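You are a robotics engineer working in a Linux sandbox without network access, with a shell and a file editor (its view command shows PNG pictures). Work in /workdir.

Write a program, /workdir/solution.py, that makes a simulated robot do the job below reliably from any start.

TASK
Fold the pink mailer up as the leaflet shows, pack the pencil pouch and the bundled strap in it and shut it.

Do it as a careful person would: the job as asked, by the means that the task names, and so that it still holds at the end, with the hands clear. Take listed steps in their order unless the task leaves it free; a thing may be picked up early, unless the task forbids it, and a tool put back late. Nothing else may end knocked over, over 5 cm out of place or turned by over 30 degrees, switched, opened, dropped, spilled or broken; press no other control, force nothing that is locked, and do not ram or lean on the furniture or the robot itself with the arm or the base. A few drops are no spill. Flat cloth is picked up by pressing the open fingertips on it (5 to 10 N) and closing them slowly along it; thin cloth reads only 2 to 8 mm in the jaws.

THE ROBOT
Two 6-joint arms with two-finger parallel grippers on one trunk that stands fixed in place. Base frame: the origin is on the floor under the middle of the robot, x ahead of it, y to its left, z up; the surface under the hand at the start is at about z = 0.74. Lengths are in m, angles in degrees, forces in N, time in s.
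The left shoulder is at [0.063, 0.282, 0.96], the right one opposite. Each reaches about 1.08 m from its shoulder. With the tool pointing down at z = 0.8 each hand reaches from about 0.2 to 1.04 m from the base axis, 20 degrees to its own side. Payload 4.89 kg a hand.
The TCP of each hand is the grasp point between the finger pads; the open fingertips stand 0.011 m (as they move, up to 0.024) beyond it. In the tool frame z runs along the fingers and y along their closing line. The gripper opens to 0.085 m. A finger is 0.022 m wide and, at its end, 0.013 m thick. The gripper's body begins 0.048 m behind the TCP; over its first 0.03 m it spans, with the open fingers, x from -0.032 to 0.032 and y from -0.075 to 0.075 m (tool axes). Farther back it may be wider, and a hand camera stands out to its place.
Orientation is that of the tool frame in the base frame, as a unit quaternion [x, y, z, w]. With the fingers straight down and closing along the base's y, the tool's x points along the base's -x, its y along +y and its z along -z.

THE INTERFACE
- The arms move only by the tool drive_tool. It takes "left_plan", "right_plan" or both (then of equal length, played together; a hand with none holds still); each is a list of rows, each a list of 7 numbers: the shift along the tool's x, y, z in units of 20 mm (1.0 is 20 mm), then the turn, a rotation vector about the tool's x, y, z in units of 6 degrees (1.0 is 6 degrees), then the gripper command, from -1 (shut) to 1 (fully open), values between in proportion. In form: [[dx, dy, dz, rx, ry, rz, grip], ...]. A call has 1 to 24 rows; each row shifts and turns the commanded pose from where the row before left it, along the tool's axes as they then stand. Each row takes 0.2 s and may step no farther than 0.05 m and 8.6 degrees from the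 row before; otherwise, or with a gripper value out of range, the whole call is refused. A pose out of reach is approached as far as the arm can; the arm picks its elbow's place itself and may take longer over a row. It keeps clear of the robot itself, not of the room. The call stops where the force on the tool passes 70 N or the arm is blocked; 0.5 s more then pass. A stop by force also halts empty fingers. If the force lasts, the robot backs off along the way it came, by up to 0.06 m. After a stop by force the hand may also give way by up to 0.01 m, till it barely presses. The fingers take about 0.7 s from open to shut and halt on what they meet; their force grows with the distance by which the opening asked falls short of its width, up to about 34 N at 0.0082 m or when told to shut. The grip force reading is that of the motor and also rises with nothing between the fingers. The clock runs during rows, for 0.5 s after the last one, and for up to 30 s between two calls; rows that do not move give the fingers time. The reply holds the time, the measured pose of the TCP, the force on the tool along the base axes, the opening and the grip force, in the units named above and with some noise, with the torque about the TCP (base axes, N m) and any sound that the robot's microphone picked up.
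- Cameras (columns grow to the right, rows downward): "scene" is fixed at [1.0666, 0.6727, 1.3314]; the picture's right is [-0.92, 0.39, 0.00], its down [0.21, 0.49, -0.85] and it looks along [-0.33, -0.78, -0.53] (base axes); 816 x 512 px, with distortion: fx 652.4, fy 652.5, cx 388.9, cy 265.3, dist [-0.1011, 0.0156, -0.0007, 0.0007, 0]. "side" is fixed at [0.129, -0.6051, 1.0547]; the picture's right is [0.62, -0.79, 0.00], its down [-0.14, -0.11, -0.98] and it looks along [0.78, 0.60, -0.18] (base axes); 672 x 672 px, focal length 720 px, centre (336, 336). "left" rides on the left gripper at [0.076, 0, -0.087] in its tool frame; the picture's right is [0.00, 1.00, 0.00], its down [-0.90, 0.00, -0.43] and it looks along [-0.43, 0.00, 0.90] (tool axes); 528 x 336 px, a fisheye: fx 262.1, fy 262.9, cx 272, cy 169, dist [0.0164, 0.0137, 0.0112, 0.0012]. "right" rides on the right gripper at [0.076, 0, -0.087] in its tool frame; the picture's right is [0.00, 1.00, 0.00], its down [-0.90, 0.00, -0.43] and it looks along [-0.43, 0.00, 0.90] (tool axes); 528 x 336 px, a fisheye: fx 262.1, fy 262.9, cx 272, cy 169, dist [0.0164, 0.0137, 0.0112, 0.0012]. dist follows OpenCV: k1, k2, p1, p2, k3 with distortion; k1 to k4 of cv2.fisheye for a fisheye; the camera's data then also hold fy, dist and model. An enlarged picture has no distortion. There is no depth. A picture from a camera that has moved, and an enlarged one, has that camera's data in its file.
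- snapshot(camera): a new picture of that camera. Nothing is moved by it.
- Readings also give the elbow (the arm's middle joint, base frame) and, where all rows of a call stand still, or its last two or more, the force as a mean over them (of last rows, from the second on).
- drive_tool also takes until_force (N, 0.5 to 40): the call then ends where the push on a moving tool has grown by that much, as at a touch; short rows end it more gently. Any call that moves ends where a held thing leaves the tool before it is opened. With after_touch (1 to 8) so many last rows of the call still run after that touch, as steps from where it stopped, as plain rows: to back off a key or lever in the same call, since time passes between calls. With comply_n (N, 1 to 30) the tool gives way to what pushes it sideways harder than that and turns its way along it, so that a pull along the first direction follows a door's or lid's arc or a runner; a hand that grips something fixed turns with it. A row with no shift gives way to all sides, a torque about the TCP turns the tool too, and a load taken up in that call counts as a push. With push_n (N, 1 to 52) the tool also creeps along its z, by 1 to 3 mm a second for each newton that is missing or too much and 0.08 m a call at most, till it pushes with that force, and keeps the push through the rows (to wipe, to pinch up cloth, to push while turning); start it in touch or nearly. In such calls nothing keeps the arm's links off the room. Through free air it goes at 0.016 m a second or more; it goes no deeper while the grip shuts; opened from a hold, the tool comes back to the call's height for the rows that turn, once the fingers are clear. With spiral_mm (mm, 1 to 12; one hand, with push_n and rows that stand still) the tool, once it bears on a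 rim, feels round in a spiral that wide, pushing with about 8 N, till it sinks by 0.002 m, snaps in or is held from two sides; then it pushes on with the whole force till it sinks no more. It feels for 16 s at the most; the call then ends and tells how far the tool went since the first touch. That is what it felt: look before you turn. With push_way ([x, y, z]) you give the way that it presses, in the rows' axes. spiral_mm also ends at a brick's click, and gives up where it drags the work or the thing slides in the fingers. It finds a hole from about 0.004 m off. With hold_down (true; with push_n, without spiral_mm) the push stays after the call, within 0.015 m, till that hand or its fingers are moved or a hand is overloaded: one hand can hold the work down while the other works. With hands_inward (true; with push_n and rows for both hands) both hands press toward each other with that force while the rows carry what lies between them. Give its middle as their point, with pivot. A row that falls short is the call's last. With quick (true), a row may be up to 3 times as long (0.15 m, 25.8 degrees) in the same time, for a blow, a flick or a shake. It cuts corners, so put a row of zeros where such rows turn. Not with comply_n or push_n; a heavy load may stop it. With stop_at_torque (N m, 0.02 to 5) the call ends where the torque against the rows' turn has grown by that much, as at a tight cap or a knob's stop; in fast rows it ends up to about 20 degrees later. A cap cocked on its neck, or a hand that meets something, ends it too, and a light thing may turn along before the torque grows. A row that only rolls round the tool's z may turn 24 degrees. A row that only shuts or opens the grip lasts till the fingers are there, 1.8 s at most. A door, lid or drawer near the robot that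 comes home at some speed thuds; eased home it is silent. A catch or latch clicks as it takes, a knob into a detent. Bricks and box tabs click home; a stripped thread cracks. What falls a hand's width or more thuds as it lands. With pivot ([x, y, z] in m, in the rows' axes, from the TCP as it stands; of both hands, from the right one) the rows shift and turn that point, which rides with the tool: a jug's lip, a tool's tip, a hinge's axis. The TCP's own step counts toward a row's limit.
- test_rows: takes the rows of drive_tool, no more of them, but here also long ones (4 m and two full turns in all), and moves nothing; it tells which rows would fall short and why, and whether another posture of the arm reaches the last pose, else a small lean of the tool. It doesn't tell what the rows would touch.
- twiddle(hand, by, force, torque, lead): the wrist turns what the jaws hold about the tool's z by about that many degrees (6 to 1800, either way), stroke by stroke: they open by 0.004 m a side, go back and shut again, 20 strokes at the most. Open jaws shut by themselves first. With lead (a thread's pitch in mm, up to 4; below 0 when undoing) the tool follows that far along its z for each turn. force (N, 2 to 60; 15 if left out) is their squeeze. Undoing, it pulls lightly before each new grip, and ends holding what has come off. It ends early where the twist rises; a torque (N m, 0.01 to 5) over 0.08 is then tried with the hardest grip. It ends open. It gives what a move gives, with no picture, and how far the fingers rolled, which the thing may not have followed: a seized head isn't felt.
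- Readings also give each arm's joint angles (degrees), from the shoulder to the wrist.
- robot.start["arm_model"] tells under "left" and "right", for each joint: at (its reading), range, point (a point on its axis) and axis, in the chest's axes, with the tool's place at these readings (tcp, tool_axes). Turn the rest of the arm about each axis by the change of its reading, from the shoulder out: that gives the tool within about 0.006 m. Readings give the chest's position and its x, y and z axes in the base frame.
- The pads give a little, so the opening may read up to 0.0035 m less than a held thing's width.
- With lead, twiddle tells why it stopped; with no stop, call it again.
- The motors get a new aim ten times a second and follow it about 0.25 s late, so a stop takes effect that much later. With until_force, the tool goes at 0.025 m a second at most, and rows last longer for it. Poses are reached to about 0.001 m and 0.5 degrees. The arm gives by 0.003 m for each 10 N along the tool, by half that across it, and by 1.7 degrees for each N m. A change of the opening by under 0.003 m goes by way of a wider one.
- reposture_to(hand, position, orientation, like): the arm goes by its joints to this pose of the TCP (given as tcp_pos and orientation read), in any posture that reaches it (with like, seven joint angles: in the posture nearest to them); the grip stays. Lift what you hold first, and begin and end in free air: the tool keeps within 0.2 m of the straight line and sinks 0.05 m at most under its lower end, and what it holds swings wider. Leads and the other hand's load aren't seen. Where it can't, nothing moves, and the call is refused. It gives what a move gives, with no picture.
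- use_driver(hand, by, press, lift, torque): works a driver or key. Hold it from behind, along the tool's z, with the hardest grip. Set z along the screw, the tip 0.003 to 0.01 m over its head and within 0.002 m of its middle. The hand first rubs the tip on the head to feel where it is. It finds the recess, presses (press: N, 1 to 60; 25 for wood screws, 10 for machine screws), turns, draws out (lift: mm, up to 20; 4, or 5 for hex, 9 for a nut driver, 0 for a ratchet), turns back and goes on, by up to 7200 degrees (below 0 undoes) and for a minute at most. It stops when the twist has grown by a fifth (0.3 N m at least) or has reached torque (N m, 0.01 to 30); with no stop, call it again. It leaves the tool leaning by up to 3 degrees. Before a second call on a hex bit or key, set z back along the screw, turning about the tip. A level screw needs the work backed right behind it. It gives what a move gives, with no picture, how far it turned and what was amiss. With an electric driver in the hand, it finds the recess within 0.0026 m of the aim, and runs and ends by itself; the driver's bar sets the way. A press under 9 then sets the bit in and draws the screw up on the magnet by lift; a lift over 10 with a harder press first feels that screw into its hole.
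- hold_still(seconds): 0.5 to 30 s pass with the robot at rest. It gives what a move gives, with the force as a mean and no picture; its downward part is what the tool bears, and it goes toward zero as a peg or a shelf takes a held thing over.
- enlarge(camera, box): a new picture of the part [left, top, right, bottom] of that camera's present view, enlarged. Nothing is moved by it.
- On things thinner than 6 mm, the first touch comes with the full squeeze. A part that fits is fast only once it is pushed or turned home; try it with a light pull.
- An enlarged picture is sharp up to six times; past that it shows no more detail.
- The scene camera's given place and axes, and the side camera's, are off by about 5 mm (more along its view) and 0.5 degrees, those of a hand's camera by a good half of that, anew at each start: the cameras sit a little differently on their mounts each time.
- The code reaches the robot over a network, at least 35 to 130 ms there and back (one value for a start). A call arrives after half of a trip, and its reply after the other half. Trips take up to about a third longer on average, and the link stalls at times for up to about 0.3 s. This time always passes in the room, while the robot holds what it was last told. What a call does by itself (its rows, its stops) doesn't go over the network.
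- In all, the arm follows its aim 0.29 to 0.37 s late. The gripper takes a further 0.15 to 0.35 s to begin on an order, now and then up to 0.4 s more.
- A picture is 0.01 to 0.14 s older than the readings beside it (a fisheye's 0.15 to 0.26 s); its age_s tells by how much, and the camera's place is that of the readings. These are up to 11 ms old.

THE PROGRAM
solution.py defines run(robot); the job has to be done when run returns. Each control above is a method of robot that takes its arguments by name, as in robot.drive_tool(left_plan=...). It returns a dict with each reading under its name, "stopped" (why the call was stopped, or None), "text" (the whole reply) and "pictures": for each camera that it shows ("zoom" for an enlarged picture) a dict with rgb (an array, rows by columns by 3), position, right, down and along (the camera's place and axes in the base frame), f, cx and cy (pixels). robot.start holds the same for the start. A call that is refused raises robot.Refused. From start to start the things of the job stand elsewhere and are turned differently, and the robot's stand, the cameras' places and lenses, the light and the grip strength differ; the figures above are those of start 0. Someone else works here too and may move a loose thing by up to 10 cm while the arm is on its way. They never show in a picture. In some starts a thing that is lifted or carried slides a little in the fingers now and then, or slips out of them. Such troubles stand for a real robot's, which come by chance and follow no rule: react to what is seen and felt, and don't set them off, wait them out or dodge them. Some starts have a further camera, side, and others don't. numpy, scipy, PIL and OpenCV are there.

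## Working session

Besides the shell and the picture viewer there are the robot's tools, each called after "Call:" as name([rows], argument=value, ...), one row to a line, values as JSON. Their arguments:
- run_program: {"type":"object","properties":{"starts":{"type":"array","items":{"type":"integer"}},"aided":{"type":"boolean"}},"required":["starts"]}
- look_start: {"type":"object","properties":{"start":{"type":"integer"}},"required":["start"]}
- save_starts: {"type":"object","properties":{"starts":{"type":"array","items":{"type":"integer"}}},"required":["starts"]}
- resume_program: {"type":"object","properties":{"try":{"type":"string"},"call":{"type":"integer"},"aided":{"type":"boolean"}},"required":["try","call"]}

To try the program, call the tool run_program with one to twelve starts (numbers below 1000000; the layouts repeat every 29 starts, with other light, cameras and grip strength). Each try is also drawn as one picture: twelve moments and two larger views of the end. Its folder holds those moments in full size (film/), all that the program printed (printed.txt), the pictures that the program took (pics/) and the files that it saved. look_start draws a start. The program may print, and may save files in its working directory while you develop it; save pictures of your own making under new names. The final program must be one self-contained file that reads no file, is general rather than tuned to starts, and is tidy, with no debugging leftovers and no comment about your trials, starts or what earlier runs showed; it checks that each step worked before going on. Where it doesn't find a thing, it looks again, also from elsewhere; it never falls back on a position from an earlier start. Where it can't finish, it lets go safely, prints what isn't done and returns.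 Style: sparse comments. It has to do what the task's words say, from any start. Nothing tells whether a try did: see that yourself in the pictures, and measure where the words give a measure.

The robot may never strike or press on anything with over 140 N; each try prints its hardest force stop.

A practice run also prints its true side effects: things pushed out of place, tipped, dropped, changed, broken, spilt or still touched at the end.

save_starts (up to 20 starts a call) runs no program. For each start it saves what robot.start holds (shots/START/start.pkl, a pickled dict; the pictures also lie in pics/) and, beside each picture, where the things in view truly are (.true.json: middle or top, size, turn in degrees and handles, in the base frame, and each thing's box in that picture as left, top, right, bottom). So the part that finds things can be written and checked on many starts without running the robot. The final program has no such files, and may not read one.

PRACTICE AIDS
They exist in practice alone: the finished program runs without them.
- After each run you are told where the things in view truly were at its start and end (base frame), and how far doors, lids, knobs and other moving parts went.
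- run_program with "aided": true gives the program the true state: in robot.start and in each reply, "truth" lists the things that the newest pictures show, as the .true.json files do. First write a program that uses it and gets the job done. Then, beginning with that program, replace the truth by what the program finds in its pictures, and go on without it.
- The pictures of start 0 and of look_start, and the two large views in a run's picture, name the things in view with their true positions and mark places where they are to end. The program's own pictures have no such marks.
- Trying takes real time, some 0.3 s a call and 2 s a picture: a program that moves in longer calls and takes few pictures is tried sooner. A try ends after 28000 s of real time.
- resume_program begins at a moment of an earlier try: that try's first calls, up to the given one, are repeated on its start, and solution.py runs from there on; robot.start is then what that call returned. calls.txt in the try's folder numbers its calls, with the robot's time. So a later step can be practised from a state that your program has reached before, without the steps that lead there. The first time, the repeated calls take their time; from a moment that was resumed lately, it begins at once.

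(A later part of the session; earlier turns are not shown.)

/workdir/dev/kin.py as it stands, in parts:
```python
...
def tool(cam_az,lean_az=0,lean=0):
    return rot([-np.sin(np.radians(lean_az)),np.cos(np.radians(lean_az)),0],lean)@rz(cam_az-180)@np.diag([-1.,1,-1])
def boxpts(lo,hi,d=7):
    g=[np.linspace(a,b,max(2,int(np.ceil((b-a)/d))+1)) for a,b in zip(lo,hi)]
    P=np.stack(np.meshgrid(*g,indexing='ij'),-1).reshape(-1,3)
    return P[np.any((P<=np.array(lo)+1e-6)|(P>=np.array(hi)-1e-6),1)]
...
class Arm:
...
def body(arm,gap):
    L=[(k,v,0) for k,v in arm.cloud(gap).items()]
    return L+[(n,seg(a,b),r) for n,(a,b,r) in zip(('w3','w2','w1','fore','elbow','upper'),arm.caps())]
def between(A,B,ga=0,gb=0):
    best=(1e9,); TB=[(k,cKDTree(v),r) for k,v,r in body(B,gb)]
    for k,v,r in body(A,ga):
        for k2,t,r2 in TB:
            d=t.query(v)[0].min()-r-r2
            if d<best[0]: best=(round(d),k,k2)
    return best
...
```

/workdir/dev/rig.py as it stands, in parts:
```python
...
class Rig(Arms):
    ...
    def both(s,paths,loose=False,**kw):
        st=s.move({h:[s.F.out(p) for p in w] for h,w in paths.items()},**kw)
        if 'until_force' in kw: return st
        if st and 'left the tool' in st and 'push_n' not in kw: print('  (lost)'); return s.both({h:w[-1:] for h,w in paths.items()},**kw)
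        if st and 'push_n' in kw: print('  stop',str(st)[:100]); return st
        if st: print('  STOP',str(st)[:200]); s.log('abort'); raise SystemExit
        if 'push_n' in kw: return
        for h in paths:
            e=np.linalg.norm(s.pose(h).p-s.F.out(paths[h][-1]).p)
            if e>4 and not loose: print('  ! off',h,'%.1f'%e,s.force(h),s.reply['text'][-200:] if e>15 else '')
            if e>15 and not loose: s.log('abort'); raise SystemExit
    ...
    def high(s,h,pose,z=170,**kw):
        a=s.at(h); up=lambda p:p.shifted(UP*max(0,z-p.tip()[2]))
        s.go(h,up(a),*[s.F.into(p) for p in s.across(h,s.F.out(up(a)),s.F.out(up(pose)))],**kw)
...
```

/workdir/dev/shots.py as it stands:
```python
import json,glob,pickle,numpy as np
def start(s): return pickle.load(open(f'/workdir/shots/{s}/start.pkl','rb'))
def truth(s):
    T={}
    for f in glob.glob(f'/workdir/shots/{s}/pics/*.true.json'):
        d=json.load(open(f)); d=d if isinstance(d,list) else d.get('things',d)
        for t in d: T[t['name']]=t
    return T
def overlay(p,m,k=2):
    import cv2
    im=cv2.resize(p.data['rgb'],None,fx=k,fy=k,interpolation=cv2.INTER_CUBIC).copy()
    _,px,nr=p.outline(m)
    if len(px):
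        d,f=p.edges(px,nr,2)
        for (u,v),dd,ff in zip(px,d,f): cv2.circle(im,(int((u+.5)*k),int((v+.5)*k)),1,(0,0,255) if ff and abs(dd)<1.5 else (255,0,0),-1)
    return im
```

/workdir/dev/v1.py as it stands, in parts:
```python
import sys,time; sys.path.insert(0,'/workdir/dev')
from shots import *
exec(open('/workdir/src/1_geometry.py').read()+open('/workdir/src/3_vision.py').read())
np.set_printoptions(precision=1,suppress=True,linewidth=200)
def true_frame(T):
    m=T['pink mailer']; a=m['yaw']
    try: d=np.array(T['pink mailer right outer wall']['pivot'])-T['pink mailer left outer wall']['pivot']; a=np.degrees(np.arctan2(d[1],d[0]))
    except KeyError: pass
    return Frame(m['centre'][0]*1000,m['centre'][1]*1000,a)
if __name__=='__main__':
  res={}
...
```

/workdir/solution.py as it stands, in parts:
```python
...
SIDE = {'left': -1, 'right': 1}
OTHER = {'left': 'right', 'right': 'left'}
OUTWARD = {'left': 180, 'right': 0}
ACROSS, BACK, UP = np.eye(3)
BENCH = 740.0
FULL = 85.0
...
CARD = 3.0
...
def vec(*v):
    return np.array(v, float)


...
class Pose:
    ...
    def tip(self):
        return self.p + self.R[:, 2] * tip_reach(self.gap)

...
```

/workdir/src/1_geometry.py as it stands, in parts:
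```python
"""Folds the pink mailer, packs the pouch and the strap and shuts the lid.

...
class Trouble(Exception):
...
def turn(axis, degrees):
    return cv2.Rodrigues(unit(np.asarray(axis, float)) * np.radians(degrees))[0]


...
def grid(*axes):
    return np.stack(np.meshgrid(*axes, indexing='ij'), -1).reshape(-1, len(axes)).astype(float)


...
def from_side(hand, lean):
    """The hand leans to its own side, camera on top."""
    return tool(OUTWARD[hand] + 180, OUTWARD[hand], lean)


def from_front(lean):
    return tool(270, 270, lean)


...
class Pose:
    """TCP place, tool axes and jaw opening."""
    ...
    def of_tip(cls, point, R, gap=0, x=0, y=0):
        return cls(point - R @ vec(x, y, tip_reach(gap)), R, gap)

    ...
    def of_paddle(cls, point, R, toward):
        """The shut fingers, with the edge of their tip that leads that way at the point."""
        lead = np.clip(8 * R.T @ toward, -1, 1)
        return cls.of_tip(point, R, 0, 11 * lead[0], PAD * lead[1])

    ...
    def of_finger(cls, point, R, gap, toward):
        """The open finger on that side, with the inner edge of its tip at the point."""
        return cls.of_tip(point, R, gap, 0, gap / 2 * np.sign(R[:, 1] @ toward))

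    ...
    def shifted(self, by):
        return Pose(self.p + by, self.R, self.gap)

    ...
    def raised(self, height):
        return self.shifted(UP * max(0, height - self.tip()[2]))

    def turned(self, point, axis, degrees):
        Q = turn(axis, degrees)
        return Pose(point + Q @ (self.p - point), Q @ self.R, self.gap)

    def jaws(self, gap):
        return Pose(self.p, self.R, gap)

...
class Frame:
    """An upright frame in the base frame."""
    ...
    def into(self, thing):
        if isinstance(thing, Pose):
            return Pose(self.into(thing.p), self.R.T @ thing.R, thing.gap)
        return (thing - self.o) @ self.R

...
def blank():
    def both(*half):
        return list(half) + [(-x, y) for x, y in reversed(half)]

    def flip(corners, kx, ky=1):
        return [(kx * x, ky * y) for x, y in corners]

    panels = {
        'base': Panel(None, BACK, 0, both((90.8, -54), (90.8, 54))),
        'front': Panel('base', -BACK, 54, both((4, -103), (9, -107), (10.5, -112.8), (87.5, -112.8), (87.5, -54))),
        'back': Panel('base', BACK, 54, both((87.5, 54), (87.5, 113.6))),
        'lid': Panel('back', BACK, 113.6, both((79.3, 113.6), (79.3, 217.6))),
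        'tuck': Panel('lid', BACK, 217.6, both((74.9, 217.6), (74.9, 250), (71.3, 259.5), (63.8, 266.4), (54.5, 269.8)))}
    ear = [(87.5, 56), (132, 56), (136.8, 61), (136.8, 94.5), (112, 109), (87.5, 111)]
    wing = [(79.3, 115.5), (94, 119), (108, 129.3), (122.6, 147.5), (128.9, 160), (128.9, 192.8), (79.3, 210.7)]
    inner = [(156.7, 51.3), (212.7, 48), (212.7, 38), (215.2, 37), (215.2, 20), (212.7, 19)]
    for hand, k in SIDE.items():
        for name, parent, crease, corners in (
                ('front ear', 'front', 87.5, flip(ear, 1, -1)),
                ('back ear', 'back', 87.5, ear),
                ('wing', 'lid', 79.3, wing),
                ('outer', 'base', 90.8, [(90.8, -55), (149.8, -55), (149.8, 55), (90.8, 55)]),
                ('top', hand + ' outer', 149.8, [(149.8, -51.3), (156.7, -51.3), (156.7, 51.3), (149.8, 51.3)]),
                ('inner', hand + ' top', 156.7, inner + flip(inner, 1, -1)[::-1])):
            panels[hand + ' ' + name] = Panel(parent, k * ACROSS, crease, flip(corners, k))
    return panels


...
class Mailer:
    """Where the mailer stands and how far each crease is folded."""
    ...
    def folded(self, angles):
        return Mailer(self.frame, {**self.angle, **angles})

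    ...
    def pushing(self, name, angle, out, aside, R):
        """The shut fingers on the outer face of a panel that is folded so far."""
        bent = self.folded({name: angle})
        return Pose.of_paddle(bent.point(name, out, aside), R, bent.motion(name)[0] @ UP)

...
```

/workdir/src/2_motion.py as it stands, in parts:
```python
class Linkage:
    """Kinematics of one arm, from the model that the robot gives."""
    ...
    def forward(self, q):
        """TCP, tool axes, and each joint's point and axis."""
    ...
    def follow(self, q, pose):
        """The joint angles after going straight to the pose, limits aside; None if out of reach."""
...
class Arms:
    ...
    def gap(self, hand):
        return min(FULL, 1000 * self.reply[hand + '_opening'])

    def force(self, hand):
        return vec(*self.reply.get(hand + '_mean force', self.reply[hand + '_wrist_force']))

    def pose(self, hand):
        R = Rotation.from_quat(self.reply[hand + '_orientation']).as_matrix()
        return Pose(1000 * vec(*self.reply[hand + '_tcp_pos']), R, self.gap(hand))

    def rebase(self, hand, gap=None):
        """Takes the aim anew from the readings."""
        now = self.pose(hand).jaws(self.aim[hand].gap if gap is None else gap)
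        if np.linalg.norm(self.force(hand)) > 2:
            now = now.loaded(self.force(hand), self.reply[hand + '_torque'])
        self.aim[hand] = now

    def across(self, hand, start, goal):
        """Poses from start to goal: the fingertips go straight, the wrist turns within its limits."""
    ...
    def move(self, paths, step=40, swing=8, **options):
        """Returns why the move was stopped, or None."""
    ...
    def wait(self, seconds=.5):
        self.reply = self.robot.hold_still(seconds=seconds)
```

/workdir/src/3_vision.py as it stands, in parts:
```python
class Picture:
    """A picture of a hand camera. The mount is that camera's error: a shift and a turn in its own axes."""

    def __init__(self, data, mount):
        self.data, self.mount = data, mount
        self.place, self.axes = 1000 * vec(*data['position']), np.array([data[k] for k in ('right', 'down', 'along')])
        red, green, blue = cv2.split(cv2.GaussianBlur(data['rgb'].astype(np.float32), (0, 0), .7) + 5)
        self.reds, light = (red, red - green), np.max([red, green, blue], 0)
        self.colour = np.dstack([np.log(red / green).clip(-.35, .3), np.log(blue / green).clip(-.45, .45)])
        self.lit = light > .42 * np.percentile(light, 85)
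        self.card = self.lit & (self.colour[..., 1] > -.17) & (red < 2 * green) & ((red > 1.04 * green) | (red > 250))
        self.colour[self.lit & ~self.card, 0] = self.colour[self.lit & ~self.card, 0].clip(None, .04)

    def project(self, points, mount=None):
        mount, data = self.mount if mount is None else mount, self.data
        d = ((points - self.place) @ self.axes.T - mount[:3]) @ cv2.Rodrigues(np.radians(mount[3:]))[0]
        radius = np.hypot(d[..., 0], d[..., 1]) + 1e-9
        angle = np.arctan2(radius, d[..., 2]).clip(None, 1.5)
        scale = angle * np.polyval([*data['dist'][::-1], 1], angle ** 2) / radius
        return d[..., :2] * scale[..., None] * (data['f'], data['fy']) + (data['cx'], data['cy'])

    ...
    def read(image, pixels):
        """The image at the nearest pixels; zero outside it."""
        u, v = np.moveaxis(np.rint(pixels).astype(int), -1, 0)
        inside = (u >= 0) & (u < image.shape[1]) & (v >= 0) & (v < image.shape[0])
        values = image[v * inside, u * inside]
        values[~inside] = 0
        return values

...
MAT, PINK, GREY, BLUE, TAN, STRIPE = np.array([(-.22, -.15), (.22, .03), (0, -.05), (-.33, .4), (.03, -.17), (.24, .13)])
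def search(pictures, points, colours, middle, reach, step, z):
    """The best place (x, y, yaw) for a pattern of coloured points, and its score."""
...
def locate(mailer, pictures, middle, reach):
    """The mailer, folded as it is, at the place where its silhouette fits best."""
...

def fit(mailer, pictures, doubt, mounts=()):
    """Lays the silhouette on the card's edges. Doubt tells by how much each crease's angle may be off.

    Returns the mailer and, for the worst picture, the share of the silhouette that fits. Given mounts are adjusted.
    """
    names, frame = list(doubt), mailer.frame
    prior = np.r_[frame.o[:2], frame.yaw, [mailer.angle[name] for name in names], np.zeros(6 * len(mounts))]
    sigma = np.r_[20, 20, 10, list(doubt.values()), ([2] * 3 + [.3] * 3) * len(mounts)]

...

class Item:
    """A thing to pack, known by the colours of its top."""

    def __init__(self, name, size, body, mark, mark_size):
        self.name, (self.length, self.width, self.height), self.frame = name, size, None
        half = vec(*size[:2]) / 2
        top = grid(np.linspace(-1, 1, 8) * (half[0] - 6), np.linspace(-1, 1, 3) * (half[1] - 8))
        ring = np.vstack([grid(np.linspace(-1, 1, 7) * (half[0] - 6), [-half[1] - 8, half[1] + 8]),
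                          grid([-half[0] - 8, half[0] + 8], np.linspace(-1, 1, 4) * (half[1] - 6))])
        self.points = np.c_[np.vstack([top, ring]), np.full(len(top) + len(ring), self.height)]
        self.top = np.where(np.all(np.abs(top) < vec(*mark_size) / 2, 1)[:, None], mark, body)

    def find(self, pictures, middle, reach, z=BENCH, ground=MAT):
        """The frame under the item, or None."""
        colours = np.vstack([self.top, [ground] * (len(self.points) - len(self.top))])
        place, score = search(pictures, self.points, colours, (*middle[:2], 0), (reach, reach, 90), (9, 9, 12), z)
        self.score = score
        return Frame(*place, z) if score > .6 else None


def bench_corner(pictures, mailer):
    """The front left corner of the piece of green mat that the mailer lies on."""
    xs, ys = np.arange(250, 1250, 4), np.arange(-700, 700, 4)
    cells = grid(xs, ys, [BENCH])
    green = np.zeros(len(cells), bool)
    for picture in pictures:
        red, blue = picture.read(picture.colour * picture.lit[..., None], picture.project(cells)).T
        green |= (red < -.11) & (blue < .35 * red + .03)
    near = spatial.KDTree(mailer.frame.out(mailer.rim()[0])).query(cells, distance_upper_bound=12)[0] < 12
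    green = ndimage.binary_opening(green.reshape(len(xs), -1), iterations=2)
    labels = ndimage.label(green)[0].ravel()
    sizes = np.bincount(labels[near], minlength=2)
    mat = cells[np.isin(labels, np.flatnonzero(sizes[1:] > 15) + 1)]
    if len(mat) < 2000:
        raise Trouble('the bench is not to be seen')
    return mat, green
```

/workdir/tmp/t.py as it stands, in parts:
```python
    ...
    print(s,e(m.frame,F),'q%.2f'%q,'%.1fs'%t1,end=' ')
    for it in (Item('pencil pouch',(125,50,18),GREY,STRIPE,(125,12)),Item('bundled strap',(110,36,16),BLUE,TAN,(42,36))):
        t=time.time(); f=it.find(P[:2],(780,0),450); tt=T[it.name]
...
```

```bash
cd /workdir && python - <<'E'
s=open('src/3_vision.py').read()
s=s[:s.index("class Item:")]+'''class Item:
    """A thing to pack, known by its colour and that of a mark on its top."""

    def __init__(self, name, size, body, mark, mark_size):
        self.name, (self.length, self.width, self.height) = name, size
        self.body, self.mark, self.mark_size = body, mark, vec(*mark_size)
        self.frame = None

    def pattern(self, columns, rows, ground):
        half = vec(self.length, self.width) / 2
        flat = grid(np.linspace(-1, 1, columns), np.linspace(-1, 1, rows)) * (half + 8)
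        on, marked = (np.all(np.abs(flat) < size, 1, keepdims=True) for size in (half, self.mark_size / 2))
        heights = np.where(marked, self.height, self.height * .6)
        return np.c_[flat, heights], np.where(marked, self.mark, np.where(on, self.body, ground))

    def find(self, pictures, middle, reach, z=BENCH, ground=MAT):
        """The frame under the item, or None."""
        place, _ = search(pictures, *self.pattern(8, 5, ground), (*middle[:2], 0), (reach, reach, 90), (10, 10, 15), z)
        place, self.score = search(pictures, *self.pattern(30, 15, ground), place, (9, 9, 9), (3, 3, 3), z)
        return Frame(*place, z) if self.score > .6 else None


def find_bench(pictures, mailer):
    """The frame at the front left corner of the green mat under the mailer, or None."""
    xs, ys = np.arange(250, 1250, 4), np.arange(-700, 700, 4)
    cells = grid(xs, ys, [BENCH])
    green = np.zeros(len(cells), bool)
    for picture in pictures:
        red, blue = picture.read(picture.colour * picture.lit[..., None], picture.project(cells)).T
        green |= (red < -.11) & (blue < .35 * red + .03)
    patches = ndimage.label(ndimage.binary_opening(green.reshape(len(xs), -1), iterations=2))[0].ravel()
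    beside = spatial.KDTree(mailer.frame.out(mailer.rim()[0])).query(cells)[0] < 12
    mat = cells[np.isin(patches, np.flatnonzero(np.bincount(patches[beside])[1:] > 15) + 1)]
    if len(mat) < 2000:
        return None
    frame = min((Frame(0, 0, mailer.frame.yaw + by) for by in range(-45, 45)),
                key=lambda frame: np.ptp(frame.into(mat)[:, :2], axis=0).prod())
    return Frame(*frame.out(frame.into(mat).min(0))[:2], frame.yaw)
'''
open('src/3_vision.py','w').write(s)
E
cat > src/4_hands.py <<'E'


class Hands(Arms):
    """Moves and looks in the frame of the mailer."""

    def __init__(self, robot):
        super().__init__(robot)
        self.mailer = Mailer(Frame(0, 0, 0))
        self.mount = {hand: np.zeros(6) for hand in SIDE}

    def at(self, hand):
        return self.mailer.frame.into(self.aim[hand])

    def stands(self, hand):
        return self.mailer.frame.into(self.pose(hand))

    def reaches(self, hand, *poses):
        return self.linkage[hand].reaches(*map(self.mailer.frame.out, poses))

    def both(self, paths, slack=20, **options):
        paths = {hand: [self.mailer.frame.out(pose) for pose in path] for hand, path in paths.items()}
        for _ in range(4):
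            stopped = self.move(paths, **options)
            if 'left the tool' not in str(stopped) or 'push_n' in options:
                break
            hand, path = next(iter(paths.items()))
            done = min(np.argmin([np.linalg.norm(pose.p - self.aim[hand].p) for pose in path]) + 1, len(path) - 1)
            paths = {hand: path[done:] for hand, path in paths.items()}
        if 'until_force' in options or 'push_n' in options:
            return stopped
        for hand, path in paths.items():
            if stopped or np.linalg.norm(self.pose(hand).p - path[-1].p) > slack:
                raise Trouble('the %s hand did not get to its place' % hand)

    def go(self, hand, *path, **options):
        return self.both({hand: path}, **options)

    def grip(self, hand, gap):
        self.go(hand, self.at(hand).jaws(gap))

    def push(self, hand, newtons, way, *path, **options):
        """Pushes that way along the path, or on the spot, and goes on pushing."""
        way = [float(v) for v in self.at(hand).R.T @ way]
        self.go(hand, *(path or [self.at(hand)] * 5), push_n=newtons, push_way=way, hold_down=True, **options)

    def lift(self, hand, by):
        self.rebase(hand)
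        self.go(hand, self.at(hand).shifted(UP * by))

    def route(self, hand, goal, height):
        """The way to above the goal, with the fingertips at least so high."""
        frame, start = self.mailer.frame, self.at(hand).raised(height)
        return [start] + [frame.into(pose) for pose in self.across(hand, frame.out(start), frame.out(goal.raised(height)))]

    def travel(self, goals, height, *then):
        routes = {hand: self.route(hand, goal, height) + list(then) for hand, goal in goals.items()}
        longest = max(map(len, routes.values()))
        self.both({hand: route + route[-1:] * (longest - len(route)) for hand, route in routes.items()})

    def approach(self, hand, pose, by, height):
        """Comes to the pose along the fingers."""
        self.travel({hand: pose.back(by)}, height, pose.back(by), pose)

    def pin(self, hand, pose, newtons, height):
        self.travel({hand: pose}, height, pose.shifted(8 * UP))
        if not self.go(hand, pose.shifted(-6 * UP), until_force=3, step=3):
            raise Trouble('the %s hand found nothing to hold down' % hand)
        self.push(hand, newtons, -UP)

    def pinch(self, hand, pose, thickness):
        self.go(hand, pose, step=3)
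        self.go(hand, pose)
        self.feel(hand, thickness)

    def feel(self, hand, thickness):
        if not thickness - 2.2 - .04 * thickness < self.gap(hand) < thickness + 4:
            raise Trouble('the %s hand does not hold what it should' % hand)

    def release(self, hand, gap, by):
        self.grip(hand, gap)
        self.go(hand, self.at(hand).back(by))

    def stand_by(self, *hands, nearer=0):
        """The hands go to their own sides, from where their cameras see the mailer."""
        self.travel({hand: Pose.of_tip(vec(SIDE[hand] * (220 - nearer), -30 - nearer, 170), from_side(hand, 50))
                     for hand in hands}, 150)

    def let_go(self):
        """Each hand opens a little, draws back and rises."""
        for hand in sorted(SIDE, key=lambda hand: -self.pose(hand).p[2]):
            self.rebase(hand, min(FULL, self.gap(hand) + 25))
            here = self.aim[hand]
            clear = here.back(60 if here.tip()[2] < BENCH + 230 else 0)
            for pose in here, clear, clear.raised(BENCH + 240):
                self.move({hand: [pose]})

    def look(self, *hands):
        self.wait()
        return [Picture(self.robot.snapshot(camera=hand)['pictures'][hand], self.mount[hand]) for hand in hands]

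    def expect(self, angles):
        self.mailer = self.mailer.folded(angles)

    def recognise(self, pictures, unsure):
        """Brings the mailer's place and folds up to date, if the pictures show it."""
        doubt = {name: 12 if name in unsure else 3 for name, angle in self.mailer.angle.items() if angle or name in unsure}
        for wide in False, True:
            mailer, frame = self.mailer, self.mailer.frame
            if wide:
                mailer = locate(mailer, pictures, (*frame.o[:2], frame.yaw), (130, 130, 50))
            mailer, share = fit(mailer, pictures, doubt)
            for name in unsure:
                mailer = refold(mailer, pictures, name)
            if unsure:
                mailer, share = fit(mailer, pictures, doubt)
            if share > .6:
                self.mailer = mailer
                return True
        return False

    def watch(self, hands, *unsure):
        """Looks at the mailer with the cameras of these hands, where they are."""
        if not any(self.recognise(self.look(*hands), unsure) for _ in range(2)):
            raise Trouble('the mailer is not to be seen')

    def inspect(self, hands, *unsure):
        """Looks at the mailer with free hands, if need be from several places."""
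        for nearer in 0, 60, -50:
            self.stand_by(*hands, nearer=nearer)
            if self.recognise(self.look(*hands), unsure):
                return
        raise Trouble('the mailer is not to be seen')

    def require(self, name, least):
        if self.mailer.angle[name] < least:
            raise Trouble('the %s panel is folded by only %.0f degrees' % (name, self.mailer.angle[name]))
E
python - <<'E'
s=open('/workdir/src/3_vision.py').read()
s=s.replace('''def fit(mailer''','''def refold(mailer, pictures, name):
    """The mailer with one crease at the angle that looks most like the pictures."""
    def merit(angle):
        likeness = np.mean([picture.likeness(mailer.folded({name: angle})) for picture in pictures])
        return likeness - 3e-5 * abs(angle - mailer.angle[name])

    return mailer.folded({name: max([mailer.angle[name], *range(0, 121, 10)], key=merit)})


def fit(mailer''')
open('/workdir/src/3_vision.py','w').write(s)
E
cat > src/5_job.py <<'E'


class Job(Hands):
    def __init__(self, robot):
        super().__init__(robot)
        self.items = [Item('pencil pouch', (125, 50, 18), GREY, STRIPE, (125, 12)),
                      Item('bundled strap', (110, 36, 16), BLUE, TAN, (42, 36))]
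        self.bench = None

    def steps(self):
        pouch, strap = self.items
        return [('finding the things', self.survey),
                ('raising the front wall', self.raise_front),
                ('drawing the blank near', self.carry),
                ('raising the back wall', self.raise_back),
                ('folding the ears and the right wall', self.first_side),
                ('folding the left wall', self.second_side),
                ('packing the pouch', lambda: self.pack(pouch, CARD)),
                ('packing the strap', lambda: self.pack(strap, CARD + pouch.height)),
                ('folding the tuck flap and the right wing', self.first_flaps),
                ('folding the left wing and shutting the lid', self.close)]

    def overview(self, x, apart):
        self.travel({hand: self.mailer.frame.into(Pose.of_tip(vec(x, -k * apart, BENCH + 360), tool(-90 * k)))
                     for hand, k in SIDE.items()}, 360)
        return self.look(*SIDE)

    def survey(self):
        """Finds the blank, the bench and the items, and learns from the blank how the cameras sit on the hands."""
        for x, apart in (720, 230), (640, 300), (780, 180):
            pictures = self.overview(x, apart)
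            mailer, share = fit(locate(self.mailer, pictures, (680, 0, -80), (230, 330, 100)), pictures, {})
            if share > .3:
                break
        else:
            raise Trouble('the blank is not to be seen')
        x, y, _ = mailer.frame.o
        self.travel({hand: self.mailer.frame.into(Pose.of_tip(vec(x, y - k * 170, BENCH + 300), tool(180, 0, 12)))
                     for hand, k in SIDE.items()}, 300)
        pictures += self.look(*SIDE)
        self.mailer, share = fit(mailer, pictures, {}, list(self.mount.values()))
        self.bench = find_bench(pictures, self.mailer)
        if share < .6 or self.bench is None:
            raise Trouble('the blank is not seen clearly')
        for item in self.items:
            item.frame = item.find(pictures[:2], self.bench.out(vec(300, 260, 0)), 380)

    def front_wall(self, angle, out, aside):
        return self.mailer.folded({'front': angle}).point('front', out, aside)

    def worker(self):
        """The hand that lifts the front wall, and where the other holds the base down."""
        for hand in ('right', 'left') if self.mailer.frame.yaw > -95 else ('left', 'right'):
            k = SIDE[hand]
            pin = Pose.of_paddle(vec(-10 * k, 40, CARD), tool(90 + 45 * k, 90 + 45 * k, 33), -UP)
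            if self.reaches(OTHER[hand], pin.raised(120), pin) and self.reaches(hand, self.upright_pinch(hand)):
                return hand, pin
        raise Trouble('the blank is out of reach')

    @staticmethod
    def upright_pinch(hand):
        return Pose.of_tip(vec(35 * SIDE[hand], -54, 32), tool(OUTWARD[hand]))

    def raise_front(self):
        """The inner face of an open finger presses on the wall's edge, lifts it by friction and sweeps it over."""
        hand, pin = self.worker()
        aside, R = 35 * SIDE[hand], tool(OUTWARD[hand], 270, 4)

        def finger(point, gap=FULL):
            return Pose.of_finger(point, R, gap, -BACK)

        def sweep(angle):
            if angle > 90:
                return finger(self.front_wall(angle, 45, aside), 30)
            return finger(self.front_wall(angle, 58.8, aside) - 14 * UP, np.interp(angle, (55, 90), (60, 30)))

        start = finger(vec(aside, -119, 0))
        self.travel({hand: start.shifted(-60 * BACK)}, 170)
        self.pin(OTHER[hand], pin, 30, 170)
        self.watch([hand], 'front')
        if np.linalg.norm(self.stands(OTHER[hand]).p - pin.p) > 15:
            raise Trouble('the blank has moved')
        for newtons, by in (12, 25), (10, 40), (12, 40), (14, 35):
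            self.go(hand, start.shifted(8 * UP))
            self.go(hand, start, step=3)
            self.push(hand, newtons, BACK)
            touch, angle = self.at(hand), self.mailer.angle['front']
            arc = [self.front_wall(angle + a, 58.8, 0) - self.front_wall(angle, 58.8, 0) for a in range(5, by + 1, 5)]
            self.push(hand, newtons, BACK, *map(touch.shifted, arc), step=3)
            self.expect({'front': angle + by})
            self.watch(SIDE, 'front')
            self.rebase(hand)
            if self.mailer.angle['front'] > 38:
                break
            self.go(hand, self.at(hand).shifted(vec(0, -14, -8)))
            self.expect({'front': max(0, self.mailer.angle['front'] * .6 - 6)})
        self.require('front', 38)
        self.go(hand, *map(sweep, (60, 70, 80, 90, 100, 110, 120, 130, 137, 143, 130, 115, 100, 90)), step=8)
        self.go(hand, self.upright_pinch(hand).jaws(60))
        self.lift(OTHER[hand], 30)
        self.expect({'front': 72})
        self.inspect([OTHER[hand]], 'front')
        self.require('front', 55)
        self.carrier = hand

    def work_place(self):
        """Near the front edge of the bench, with the most room toward the items."""
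        def room(frame):
            places = [frame.into(item.frame.out(item.length / 2 * k * ACROSS))
                      for item in self.items if item.frame for k in (-1, 0, 1)]
            rim = self.mailer.rim()[0]
            return min([np.linalg.norm(rim - place, axis=1).min() for place in places] + [80])

        places = [Frame(*self.bench.out(vec(x, 85, 0))[:2], self.bench.yaw) for x in (270, 255, 285, 240, 300)]
        return max(places, key=room)

    def grasp_front(self, hand):
        pinch = self.upright_pinch(hand)
        if np.linalg.norm(self.stands(hand).tip() - pinch.tip()) > 15:
            self.approach(hand, pinch.jaws(60), 60, 150)
        self.go(hand, pinch.jaws(30))
        self.pinch(hand, pinch, CARD)
        self.expect({'front': 90})

    def carry(self):
        hand, goal = self.carrier, self.work_place()
        self.grasp_front(hand)
        grasp = self.at(hand)
        tilted = grasp.turned(vec(0, 270, 0), ACROSS, -14)
        self.go(hand, tilted, step=10, swing=4)
        self.mailer = Mailer(goal, self.mailer.angle)
        self.go(hand, tilted, step=15, swing=3)
        self.go(hand, grasp, step=10)
        self.inspect([OTHER[hand]], 'front')
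        if self.mailer.frame.apart(goal) > 30:
            raise Trouble('the blank has not come along')

    def raise_back(self):
        """One hand tips the blank, the other gets under the lid and swings it over with the back wall."""
        holder, hand = self.carrier, OTHER[self.carrier]
        k = SIDE[holder]

        def swing(angle):
            bent = self.mailer.folded({'back': angle, 'lid': 0})
            point = bent.point('back', 187, -63 * k, -10) - 14 * UP * np.cos(np.radians(min(angle, 90)))
            return Pose.of_tip(point, from_side(hand, 52))

        def press(angle, out=50, aside=-20):
            bent = self.mailer.folded({'back': angle})
            return Pose.of_paddle(bent.point('back', out, aside * k), tool(OUTWARD[holder], 90, 20), -BACK)

        if not 1 < self.gap(holder) < 7:
            self.grasp_front(holder)
        grasp, under = self.at(holder), Pose.of_tip(vec(-60 * k, 238, 12), from_side(hand, 52))
        self.go(holder, grasp.turned(vec(215 * k, 50, 0), vec(-145, 215 * k, 0), 16), step=10, swing=4)
        self.feel(holder, CARD)
        self.travel({hand: under.shifted(-70 * k * ACROSS)}, 170, under.shifted(-70 * k * ACROSS), under)
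        self.go(holder, grasp, step=10, swing=4)
        self.release(holder, 60, 60)
        self.pin(holder, Pose.of_paddle(vec(45 * k, -20, CARD), tool(270, OUTWARD[holder], 20), -UP), 25, 100)
        self.go(hand, *map(swing, (15, 25, 35, 45, 55, 65, 75, 85, 75, 65, 55, 45, 40)), step=25)
        self.lift(holder, 90)
        self.pin(holder, Pose.of_paddle(vec(143 * k, -12, CARD), tool(OUTWARD[holder], OUTWARD[holder], 27), -UP), 25, 100)
        self.go(hand, *map(swing, range(45, 136, 10)), step=25)
        self.go(hand, press(133, 180, -50), press(133), step=15)
        self.go(hand, *map(press, (150, 158, 166, 174, 180)), step=4, slack=35)
        self.go(hand, press(140), *(Pose.of_tip(vec(x * k, y, z), tool(OUTWARD[holder], 90, lean))
                                    for x, y, z, lean in ((-20, 65, 50, 12), (-20, 150, 60, 0), (-170, 140, 130, 0))))
        self.lift(holder, 100)
        self.expect({'front': 75, 'back': 78})
        self.inspect(SIDE, 'back', 'front', 'lid')
        self.require('back', 68)

    def hold_front(self, hand):
        pinch = Pose.of_tip(vec(30 * SIDE[hand], -54, 32), from_side(hand, 30)).turned(vec(0, -54, CARD / 2), ACROSS, 3)
        self.approach(hand, pinch.jaws(60), 50, 130)
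        self.pinch(hand, pinch, CARD)
        self.expect({'front': 87})
        self.inspect([OTHER[hand]])

    def fold_ears(self, hand):
        k, R = SIDE[hand], from_side(hand, 50)
        for wall, j, out, aside in ('back', 1, 31, vec(-5 * k, 48, 0)), ('front', -1, 27, vec(0, -22, 0)):
            ear = '%s %s ear' % (hand, wall)

            def sweep(angle):
                return self.mailer.pushing(ear, angle, out, 77 * j, R)

            clear = sweep(95).shifted(45 * k * ACROSS)
            self.approach(hand, sweep(0).shifted(aside), 70, 120)
            self.go(hand, *map(sweep, (*range(0, 136, 15), 148)), step=10)
            self.go(hand, sweep(120), sweep(95), clear, clear.back(50))
            self.expect({ear: 75})
        ears = hand + ' back ear', hand + ' front ear'
        self.inspect([hand], *ears)
        for ear in ears:
            self.require(ear, 45)

    def clasp_ears(self, hand):
        """Takes both ears of one side by their tips and presses them down, which sets both walls upright."""
        k, holder, back = SIDE[hand], OTHER[hand], self.mailer.angle['back']
        self.go(holder, self.at(holder).turned(vec(0, -54, CARD / 2), ACROSS, 84 - back), swing=2)
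        pinch = Pose.of_tip(vec(87.5 * k, 6.5, 22), from_front(25))
        self.approach(hand, pinch.shifted(7 * k * ACROSS).jaws(50), 70, 120)
        self.go(hand, pinch, step=2)
        self.pinch(hand, pinch, 2 * CARD)
        self.release(holder, 50, 60)
        depth = self.stands(hand).p[2] - (85 - back) / 1.1
        for _ in range(12):
            left = self.stands(hand).p[2] - depth
            if left < .7:
                break
            self.go(hand, self.at(hand).shifted(-UP * np.clip(left, 1, 3)), step=3)
        self.go(hand, self.at(hand).shifted(.35 * self.force(hand) @ self.mailer.frame.R))
        self.expect({'front': 86, 'back': 83, hand + ' front ear': 90, hand + ' back ear': 90})
        self.inspect([holder])

    def raise_side(self, hand, pivot, tip):
        """The other hand tips the mailer; the shut fingers get under the side flap and lay it over the ears."""
        k, holder = SIDE[hand], OTHER[hand]

        def paddle(x, z, slope, lean, spin):
            normal = vec(-k * np.sin(np.radians(slope)), 0, np.cos(np.radians(slope)))
            R = tool(OUTWARD[holder] + k * spin, OUTWARD[hand], lean)
            return Pose.of_paddle(vec(k * x, -5, z) - normal * CARD / 2, R, normal)

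        def rising(angle, lean, spin=0, out=83):
            return paddle(90.7 + out * np.cos(np.radians(angle)), 1.5 + out * np.sin(np.radians(angle)), angle, lean, spin)

        def laying(angle, lean):
            top, inner = np.radians([min(angle, 90), angle])
            x, z = 90.7 - 6.9 * np.sin(top) - 40 * np.sin(inner), 60.6 + 6.9 * np.cos(top) + 40 * np.cos(inner)
            return paddle(x, z, 90 + angle, lean, 90)

        grasp, beside = self.at(holder), rising(15, 55).shifted(50 * k * ACROSS)
        self.go(holder, grasp.turned(-k * pivot * ACROSS, BACK, -k * tip), step=5)
        self.travel({hand: beside}, 90, beside, rising(15, 55))
        self.both({holder: [grasp], hand: [rising(26, 55)]}, step=6)
        self.go(hand, rising(35, 55), rising(45, 55), rising(55, 52), rising(65, 46, 20), rising(75, 40, 45),
                rising(85, 34, 70), rising(92, 30, 90, 90), step=12)
        self.go(hand, laying(20, 28), laying(40, 22), laying(60, 12), laying(80, 0), laying(95, -10), step=8)

    def roll_side(self, hand):
        """The jaws open over the wall, close on it and, with the palm on its top, bring the tabs into their slots."""
        k = SIDE[hand]

        def inner_finger(x, z, lean, gap):
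            return Pose.of_finger(vec(k * x, -5, z), tool(270, OUTWARD[hand], lean), gap, -k * ACROSS)

        def astride(x, z, gap, lean=42, y=26):
            return Pose.of_tip(vec(k * x, y, z), from_front(lean), gap)

        self.go(hand, *(inner_finger(44, 59, -12, gap) for gap in (0, 8, 16, 24, 32, 40, 48, 56, 62)))
        self.go(hand, *(inner_finger(*at) for at in ((44, 48, -5, 55), (48, 38, 0, 46), (51, 26, 0, 43), (54, 15, 0, 39),
                                                     (63, 15, 0, 30), (70, 16, 0, 23), (76, 18, 0, 17))), step=10)
        self.expect({hand + ' outer': 90, hand + ' top': 80, hand + ' inner': 95,
                     hand + ' front ear': 90, hand + ' back ear': 90})
        self.go(hand, astride(85, 24, 17, 20, 10), astride(86, 26, 17))
        self.heard = ''
        for z in 11, 7, 3, 7, 16, 7:
            self.go(hand, astride(86, z, 17), step=4)
            self.go(hand, astride(87.5, z, 6))
            self.go(hand, astride(87.5, z, 13))
            if 'click' in self.heard:
                break
        self.push(hand, 45, -UP, *[self.at(hand)] * 8)
        self.rebase(hand)
        self.go(hand, astride(87.5, 24, 13))
        self.grip(hand, 40)
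        self.lift(hand, 80)
        self.expect({hand + ' top': 88, hand + ' inner': 92})

    def first_side(self):
        self.hold_front('right')
        self.fold_ears('left')
        self.clasp_ears('left')
        self.fold_ears('right')
        self.raise_side('right', 215, 8)
        self.roll_side('right')
        self.release('left', 50, 60)
        self.expect({'left front ear': 73, 'left back ear': 71})
        self.inspect(SIDE, 'right outer', 'back')
        self.require('right outer', 80)

    def second_side(self):
        self.hold_front('right')
        self.raise_side('left', 92, 12)
        self.roll_side('left')
        self.release('right', 50, 60)
        self.inspect(SIDE, 'left outer', 'back')
        self.require('left outer', 80)

    def sight(self, item):
        """Finds the item on the bench, looking from several places if need be."""
        for x, apart in (720, 230), (800, 180), (620, 300):
            item.frame = item.find(self.overview(x, apart), self.bench.out(vec(320, 260, 0)), 420)
            if item.frame:
                return self.stand_by(*SIDE)
        raise Trouble('the %s is not to be seen' % item.name)

    def grasp_of(self, item, pitch, flip):
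        """The open fingers across the item, the hand leaning along it."""
        pose = Pose.of_tip(UP * (4 + 11 * np.sin(np.radians(abs(pitch)))), tool(flip, 0, pitch), item.width)
        return pose.jaws(item.width + 26)

    def pack(self, item, floor):
        pass

    def lid(self, slope=None):
        """The mailer with its lid at that slope from flat open, and the turn from an upright lid to that."""
        back = self.mailer.angle['back']
        slope = back + self.mailer.angle['lid'] if slope is None else slope
        return self.mailer.folded({'lid': slope - back}), turn(ACROSS, slope - 90)

    def fold_tuck(self, hand):
        k, (mailer, tilt) = SIDE[hand], self.lid()

        def sweep(angle):
            return mailer.pushing('tuck', angle, 42, 10 * k, tilt @ from_side(hand, 20))

        behind = sweep(0).shifted(20 * tilt @ BACK)
        self.travel({hand: behind}, 250, behind)
        self.go(hand, *map(sweep, (*range(0, 121, 15), 132)), step=10)
        self.go(hand, sweep(110), sweep(90), sweep(70), sweep(70).back(50))
        self.expect({'tuck': 66})

    def fold_wing(self, hand):
        k, (mailer, tilt) = SIDE[hand], self.lid()

        def sweep(angle):
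            R = tilt @ turn(UP, -k * np.interp(angle, (90, 150), (0, 30))) @ from_side(hand, 60)
            return mailer.pushing(hand + ' wing', angle, 38, 165.6, R)

        self.approach(hand, sweep(0).shifted(20 * tilt @ BACK), 60, 200)
        self.go(hand, *map(sweep, (*range(0, 151, 15), 160, 170)), step=10)
        self.go(hand, sweep(140), sweep(120), sweep(100), sweep(80), sweep(80).back(60))
        self.expect({hand + ' wing': 90})

    def first_flaps(self):
        mailer, tilt = self.lid()
        pinch = Pose.of_tip(mailer.point('lid', 65, -60, 0), tilt @ from_side('left', 60))
        self.approach('left', pinch.jaws(60), 110, 150)
        self.pinch('left', pinch, CARD)
        self.inspect(['right'])
        self.fold_tuck('right')
        self.fold_wing('right')
        self.release('left', 60, 110)
        self.inspect(SIDE, 'tuck', 'right wing')
        self.require('tuck', 50)
        self.require('right wing', 75)

    def close(self):
        pinch = Pose.of_tip(vec(87.4, -8, 43), from_front(42))
        self.approach('right', pinch.jaws(28), 70, 120)
        self.pinch('right', pinch, 10)
        self.inspect(['left'], 'back')
        self.fold_wing('left')
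        self.inspect(['left'], 'left wing', 'lid')
        self.require('left wing', 75)
        self.shut('left')

    def shut(self, hand):
        """The jaws take the ridge of lid and tuck flap between them, steer the flap in and press the lid home."""
        holder, aside = OTHER[hand], 22 * SIDE[hand]

        def on_lid(slope, out, lean, gap=FULL):
            return Pose.of_finger(self.lid(slope)[0].point('lid', out, aside), tool(OUTWARD[hand], 270, lean), gap, BACK)

        def astride(slope, tuck, lean, gap=42):
            mailer = self.lid(slope)[0].folded({'tuck': tuck})
            lid, flap = ([mailer.point(name, out, aside) for out in (0, 1)] for name in ('lid', 'tuck'))
            span = flap[0] - lid[0] + gap * turn(ACROSS, lean) @ BACK
            return on_lid(slope, np.linalg.solve(np.c_[lid[1] - lid[0], flap[0] - flap[1]][1:], span[1:])[0], lean, gap)

        slope = self.mailer.angle['back'] + self.mailer.angle['lid']
        catch = astride(slope, 108, slope - 90)
        self.approach(hand, catch.back(30).shifted(3 * BACK), 40, 240)
        self.go(hand, catch, step=5)
        self.go(hand, astride(92, 108, 0), astride(100, 108, 2), astride(110, 108, 5), astride(122, 108, 8), step=8)
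        self.release(holder, 28, 90)
        self.go(holder, self.at(holder).shifted(120 * SIDE[holder] * ACROSS))
        self.go(hand, astride(132, 108, 10), astride(142, 108, 13), step=8)
        self.go(hand, astride(150, 107, 15), astride(158, 105, 16), step=5)
        self.go(hand, on_lid(159, 70, 12, 55), on_lid(160, 70, 10))
        self.go(hand, on_lid(168, 70, 5), on_lid(175, 70, 0), on_lid(180, 70, 0), on_lid(185, 70, 0), step=5)
        self.lift(hand, 90)
        self.expect({'back': 88, 'lid': 91, 'tuck': 90, 'left wing': 90, 'right wing': 90})
        self.inspect(SIDE, 'lid')
        self.require('lid', 176 - self.mailer.angle['back'])

    def attempt(self, step):
        for tries_left in 2, 1, 0:
            try:
                return step()
            except Trouble:
                self.let_go()
                if not tries_left:
                    raise
                if self.bench:
                    self.inspect(SIDE)


def run(robot):
    job = Job(robot)
    steps = job.steps()
    for done, (_, step) in enumerate(steps):
        try:
            job.attempt(step)
        except (Trouble, robot.Refused) as trouble:
            job.let_go()
            print('Stopped, as %s. Not done: %s.' % (trouble, ', '.join(name for name, _ in steps[done:])))
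            return
    print('The mailer is folded, packed and shut.')
E
cat > dev/mock.py <<'E'
import sys,glob; sys.path.insert(0,'/workdir/dev')
from shots import *
import kin
exec(''.join(open(f).read() for f in sorted(glob.glob('/workdir/src/*.py'))))
np.set_printoptions(precision=0,suppress=True,linewidth=200)
def true_frame(t): return Frame(t['centre'][0]*1000,t['centre'][1]*1000,t['yaw'])
class Bot:
    Refused=KeyError
    def __init__(s,n):
        s.start=start(n); s.L={h:Linkage(s.start,h) for h in SIDE}; s.q={h:s.L[h].home.copy() for h in SIDE}; s.K={h:kin.Arm(h) for h in SIDE}
        s.P={h:Pose(*s.L[h].forward(s.q[h])[:2],85) for h in SIDE}; s.notes={}; s.stage=''; s.calls=0; s.t=0; s.obst=None
    def note(s,key,v,info):
        k=(s.stage,key)
        if k not in s.notes or v<s.notes[k][0]: s.notes[k]=(round(v),info)
    def reply(s):
        r={'stopped':None}
        for h,p in s.P.items():
            r.update({h+'_tcp_pos':p.p/1000,h+'_orientation':Rotation.from_matrix(p.R).as_quat(),h+'_opening':max(p.gap,3)/1000,h+'_wrist_force':[0,0,0],h+'_torque':[0,0,0]})
        return r
    def hold_still(s,seconds): return s.reply()
    def drive_tool(s,**kw):
        s.calls+=1; n=len(kw.get('left_plan') or kw['right_plan']); s.t+=.2*n+.5
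        import inspect; where=[f.function+':%d'%f.lineno for f in inspect.stack(0) if f.function in Job.__dict__ and f.function!='__init__'][:1]
        for i in range(n):
            for h in SIDE:
                if h+'_plan' not in kw: continue
                r=np.array(kw[h+'_plan'][i]); p=s.P[h]; assert np.linalg.norm(r[:3])<=2.5 and np.linalg.norm(r[3:6])*6<=8.6
                s.P[h]=p=Pose(p.p+p.R@r[:3]*20,p.R@Rotation.from_rotvec(np.radians(r[3:6]*6)).as_matrix(),(r[6]+1)*42.5)
                L=s.L[h]; q=L.follow(s.q[h],p)
                if q is None: s.note(h+' reach',-1,where); continue
                m=np.minimum(q-L.low,L.high-q); m[2]-=12
                if m.min()<8: s.note(h+' J%d'%(m.argmin()+1),m.min(),where)
                if np.abs(q-s.q[h]).max()>30: s.note(h+' jump',-np.abs(q-s.q[h]).max(),where)
                s.q[h]=q; s.K[h].q=q
            if i%3==2 or i==n-1:
                d=kin.between(s.K['left'],s.K['right'],s.P['left'].gap,s.P['right'].gap) if FULLCHECK else (99,)
                if d[0]<15: s.note('arms',d[0],(d[1:],where))
                for h in SIDE:
                    if h+'_plan' not in kw: continue
                    for k,v,r in kin.body(s.K[h],s.P[h].gap):
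                        for nm,tree in s.obst.items():
                            d=tree.query(v,distance_upper_bound=r+15)[0].min()-r
                            if d<15: s.note(h+' '+nm,d,(k,where))
        r=s.reply()
        if 'until_force' in kw: r['stopped']='touch'
        return r
class Mock(Job):
    def look(s,*h): return []
    def recognise(s,p,u): return True
    def feel(s,*a): pass
    def survey(s):
        T=s.T; s.overview(720,230); m=true_frame(T['pink mailer']); x,y,_=m.o
        s.travel({hand: s.mailer.frame.into(Pose.of_tip(vec(x, y - k * 170, BENCH + 300), tool(180, 0, 12))) for hand, k in SIDE.items()}, 300)
        s.mailer=Mailer(m); s.bench=bench_of(T)
        for it in s.items: it.frame=true_frame(T[it.name])
def bench_of(T):
    p=true_frame(T['pivot pin']); return Frame(*p.out(vec(-650,-130,0))[:2],p.yaw)
def obstacles(T):
    B=bench_of(T); O={}; lf=true_frame(T['leaflet']) if 'leaflet' in T else Frame(*B.out(vec(270,556,0))[:2],B.yaw)
    g=grid(np.arange(-210,211,10),np.arange(0,1.01,.03)); O['leaflet']=lf.out(np.c_[g[:,0],-96+186*g[:,1],265*g[:,1]])
    for n,t in T.items():
        if n in('pivot pin','press ram','return spring','ball grip','pencil pouch','bundled strap'):
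            h=np.array(t['size'])*500; O[n]=true_frame(t).out(kin.boxpts(-h*[1,1,0],h*[1,1,2]))
    return {k:spatial.KDTree(v) for k,v in O.items()}
FULLCHECK='arms' in sys.argv
if __name__=='__main__':
  for n in [int(a) for a in sys.argv[1:] if a.isdigit()]:
    b=Bot(n); j=Mock(b); j.T=truth(n); b.obst=obstacles(j.T)
    for name,step in j.steps():
        b.stage=name
        try: step()
        except Trouble as e:
            import traceback; print('  TROUBLE',name,e,[f.name+':%d'%f.lineno for f in traceback.extract_tb(e.__traceback__)][1:3]); break
    print(n,'at',j.mailer.frame.o[:2],j.mailer.frame.yaw,getattr(j,'carrier',''),'calls',b.calls,'t%.0f'%b.t)
    for (st,k),v in b.notes.items(): print('    ',st[-16:],'|',k,*v)
E
time python dev/mock.py 3 1 7 2>&1 | tail -50
```

```text
3 at [670. 110.] -90.0 right calls 183 t356
Traceback (most recent call last):
  File "/workdir/dev/mock.py", line 68, in <module>
    b=Bot(n); j=Mock(b); j.T=truth(n); b.obst=obstacles(j.T)
                                              ~~~~~~~~~^^^^^
  File "/workdir/dev/mock.py", line 59, in obstacles
    B=bench_of(T); O={}; lf=true_frame(T['leaflet']) if 'leaflet' in T else Frame(*B.out(vec(270,556,0))[:2],B.yaw)
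  File "/workdir/dev/mock.py", line 57, in bench_of
    p=true_frame(T['pivot pin']); return Frame(*p.out(vec(-650,-130,0))[:2],p.yaw)
                 ~^^^^^^^^^^^^^
KeyError: 'pivot pin'
real	0m15.970s
user	0m15.289s
sys	0m0.318s
```

```bash
cd /workdir && python - <<'E'
s=open('dev/mock.py').read()
s=s.replace('''    p=true_frame(T['pivot pin']);''','''    if T['pencil pouch']['centre'][0]<.7:
        T['pivot pin']=dict(centre=[.838,-.322],yaw=-45,size=[.016,.016,.046]); T['press ram']=dict(centre=[.944,-.216],yaw=-45,size=[.02,.02,.096])
    p=true_frame(T['pivot pin']);''')
open('dev/mock.py','w').write(s)
E
(python dev/mock.py 1 16 7 13 10 14 > tmp/a.txt 2>&1 & python dev/mock.py 0 2 4 5 11 19 > tmp/b.txt 2>&1; wait); cat tmp/a.txt tmp/b.txt
```

```text
  TROUBLE folding the ears and the right wall the left hand cannot reach its place ['first_side:974', 'fold_ears:889']
1 at [527. -75.] -45 right calls 55 t127
     g the front wall | left J3 -6 ['raise_front:801']
     g the blank near | left J3 -6 ['carry:833']
     ng the back wall | left J3 -5 ['raise_back:870']
     ng the back wall | left J6 -1 ['raise_back:863']
     d the right wall | left J3 -5 ['fold_ears:889']
  TROUBLE folding the ears and the right wall the left hand cannot reach its place ['first_side:974', 'fold_ears:889']
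16 at [548. -96.] -45 right calls 56 t135
     g the blank near | left J3 0 ['carry:833']
     ng the back wall | left J3 0 ['raise_back:870']
     ng the back wall | left J6 -1 ['raise_back:863']
     d the right wall | left J3 0 ['fold_ears:889']
     d the right wall | left J6 8 ['fold_ears:891']
Traceback (most recent call last):
  File "/workdir/dev/mock.py", line 70, in <module>
    b=Bot(n); j=Mock(b); j.T=truth(n); b.obst=obstacles(j.T)
                                              ~~~~~~~~~^^^^^
  File "/workdir/dev/mock.py", line 61, in obstacles
    B=bench_of(T); O={}; lf=true_frame(T['leaflet']) if 'leaflet' in T else Frame(*B.out(vec(270,556,0))[:2],B.yaw)
  File "/workdir/dev/mock.py", line 59, in bench_of
    p=true_frame(T['pivot pin']); return Frame(*p.out(vec(-650,-130,0))[:2],p.yaw)
                 ~^^^^^^^^^^^^^
KeyError: 'pivot pin'
0 at [670. -90.] -90.0 left calls 183 t354
     shutting the lid | left J3 6 ['shut:1076']
2 at [ 620. -105.] -90.0 left calls 183 t355
     shutting the lid | right J3 4 ['shut:1080']
4 at [670. 125.] -90.0 right calls 183 t354
     d the right wing | right J3 3 ['fold_tuck:1021']
5 at [670. -55.] -90.0 left calls 183 t356
     nding the things | left J3 7 ['survey:53']
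     g the front wall | left J3 7 ['raise_front:777']
  TROUBLE finding the things the right hand cannot reach its place ['survey:53', 'travel:619']
11 at [0. 0.] 0  calls 1 t4
19 at [670.  -5.] -90.0 right calls 183 t354
```

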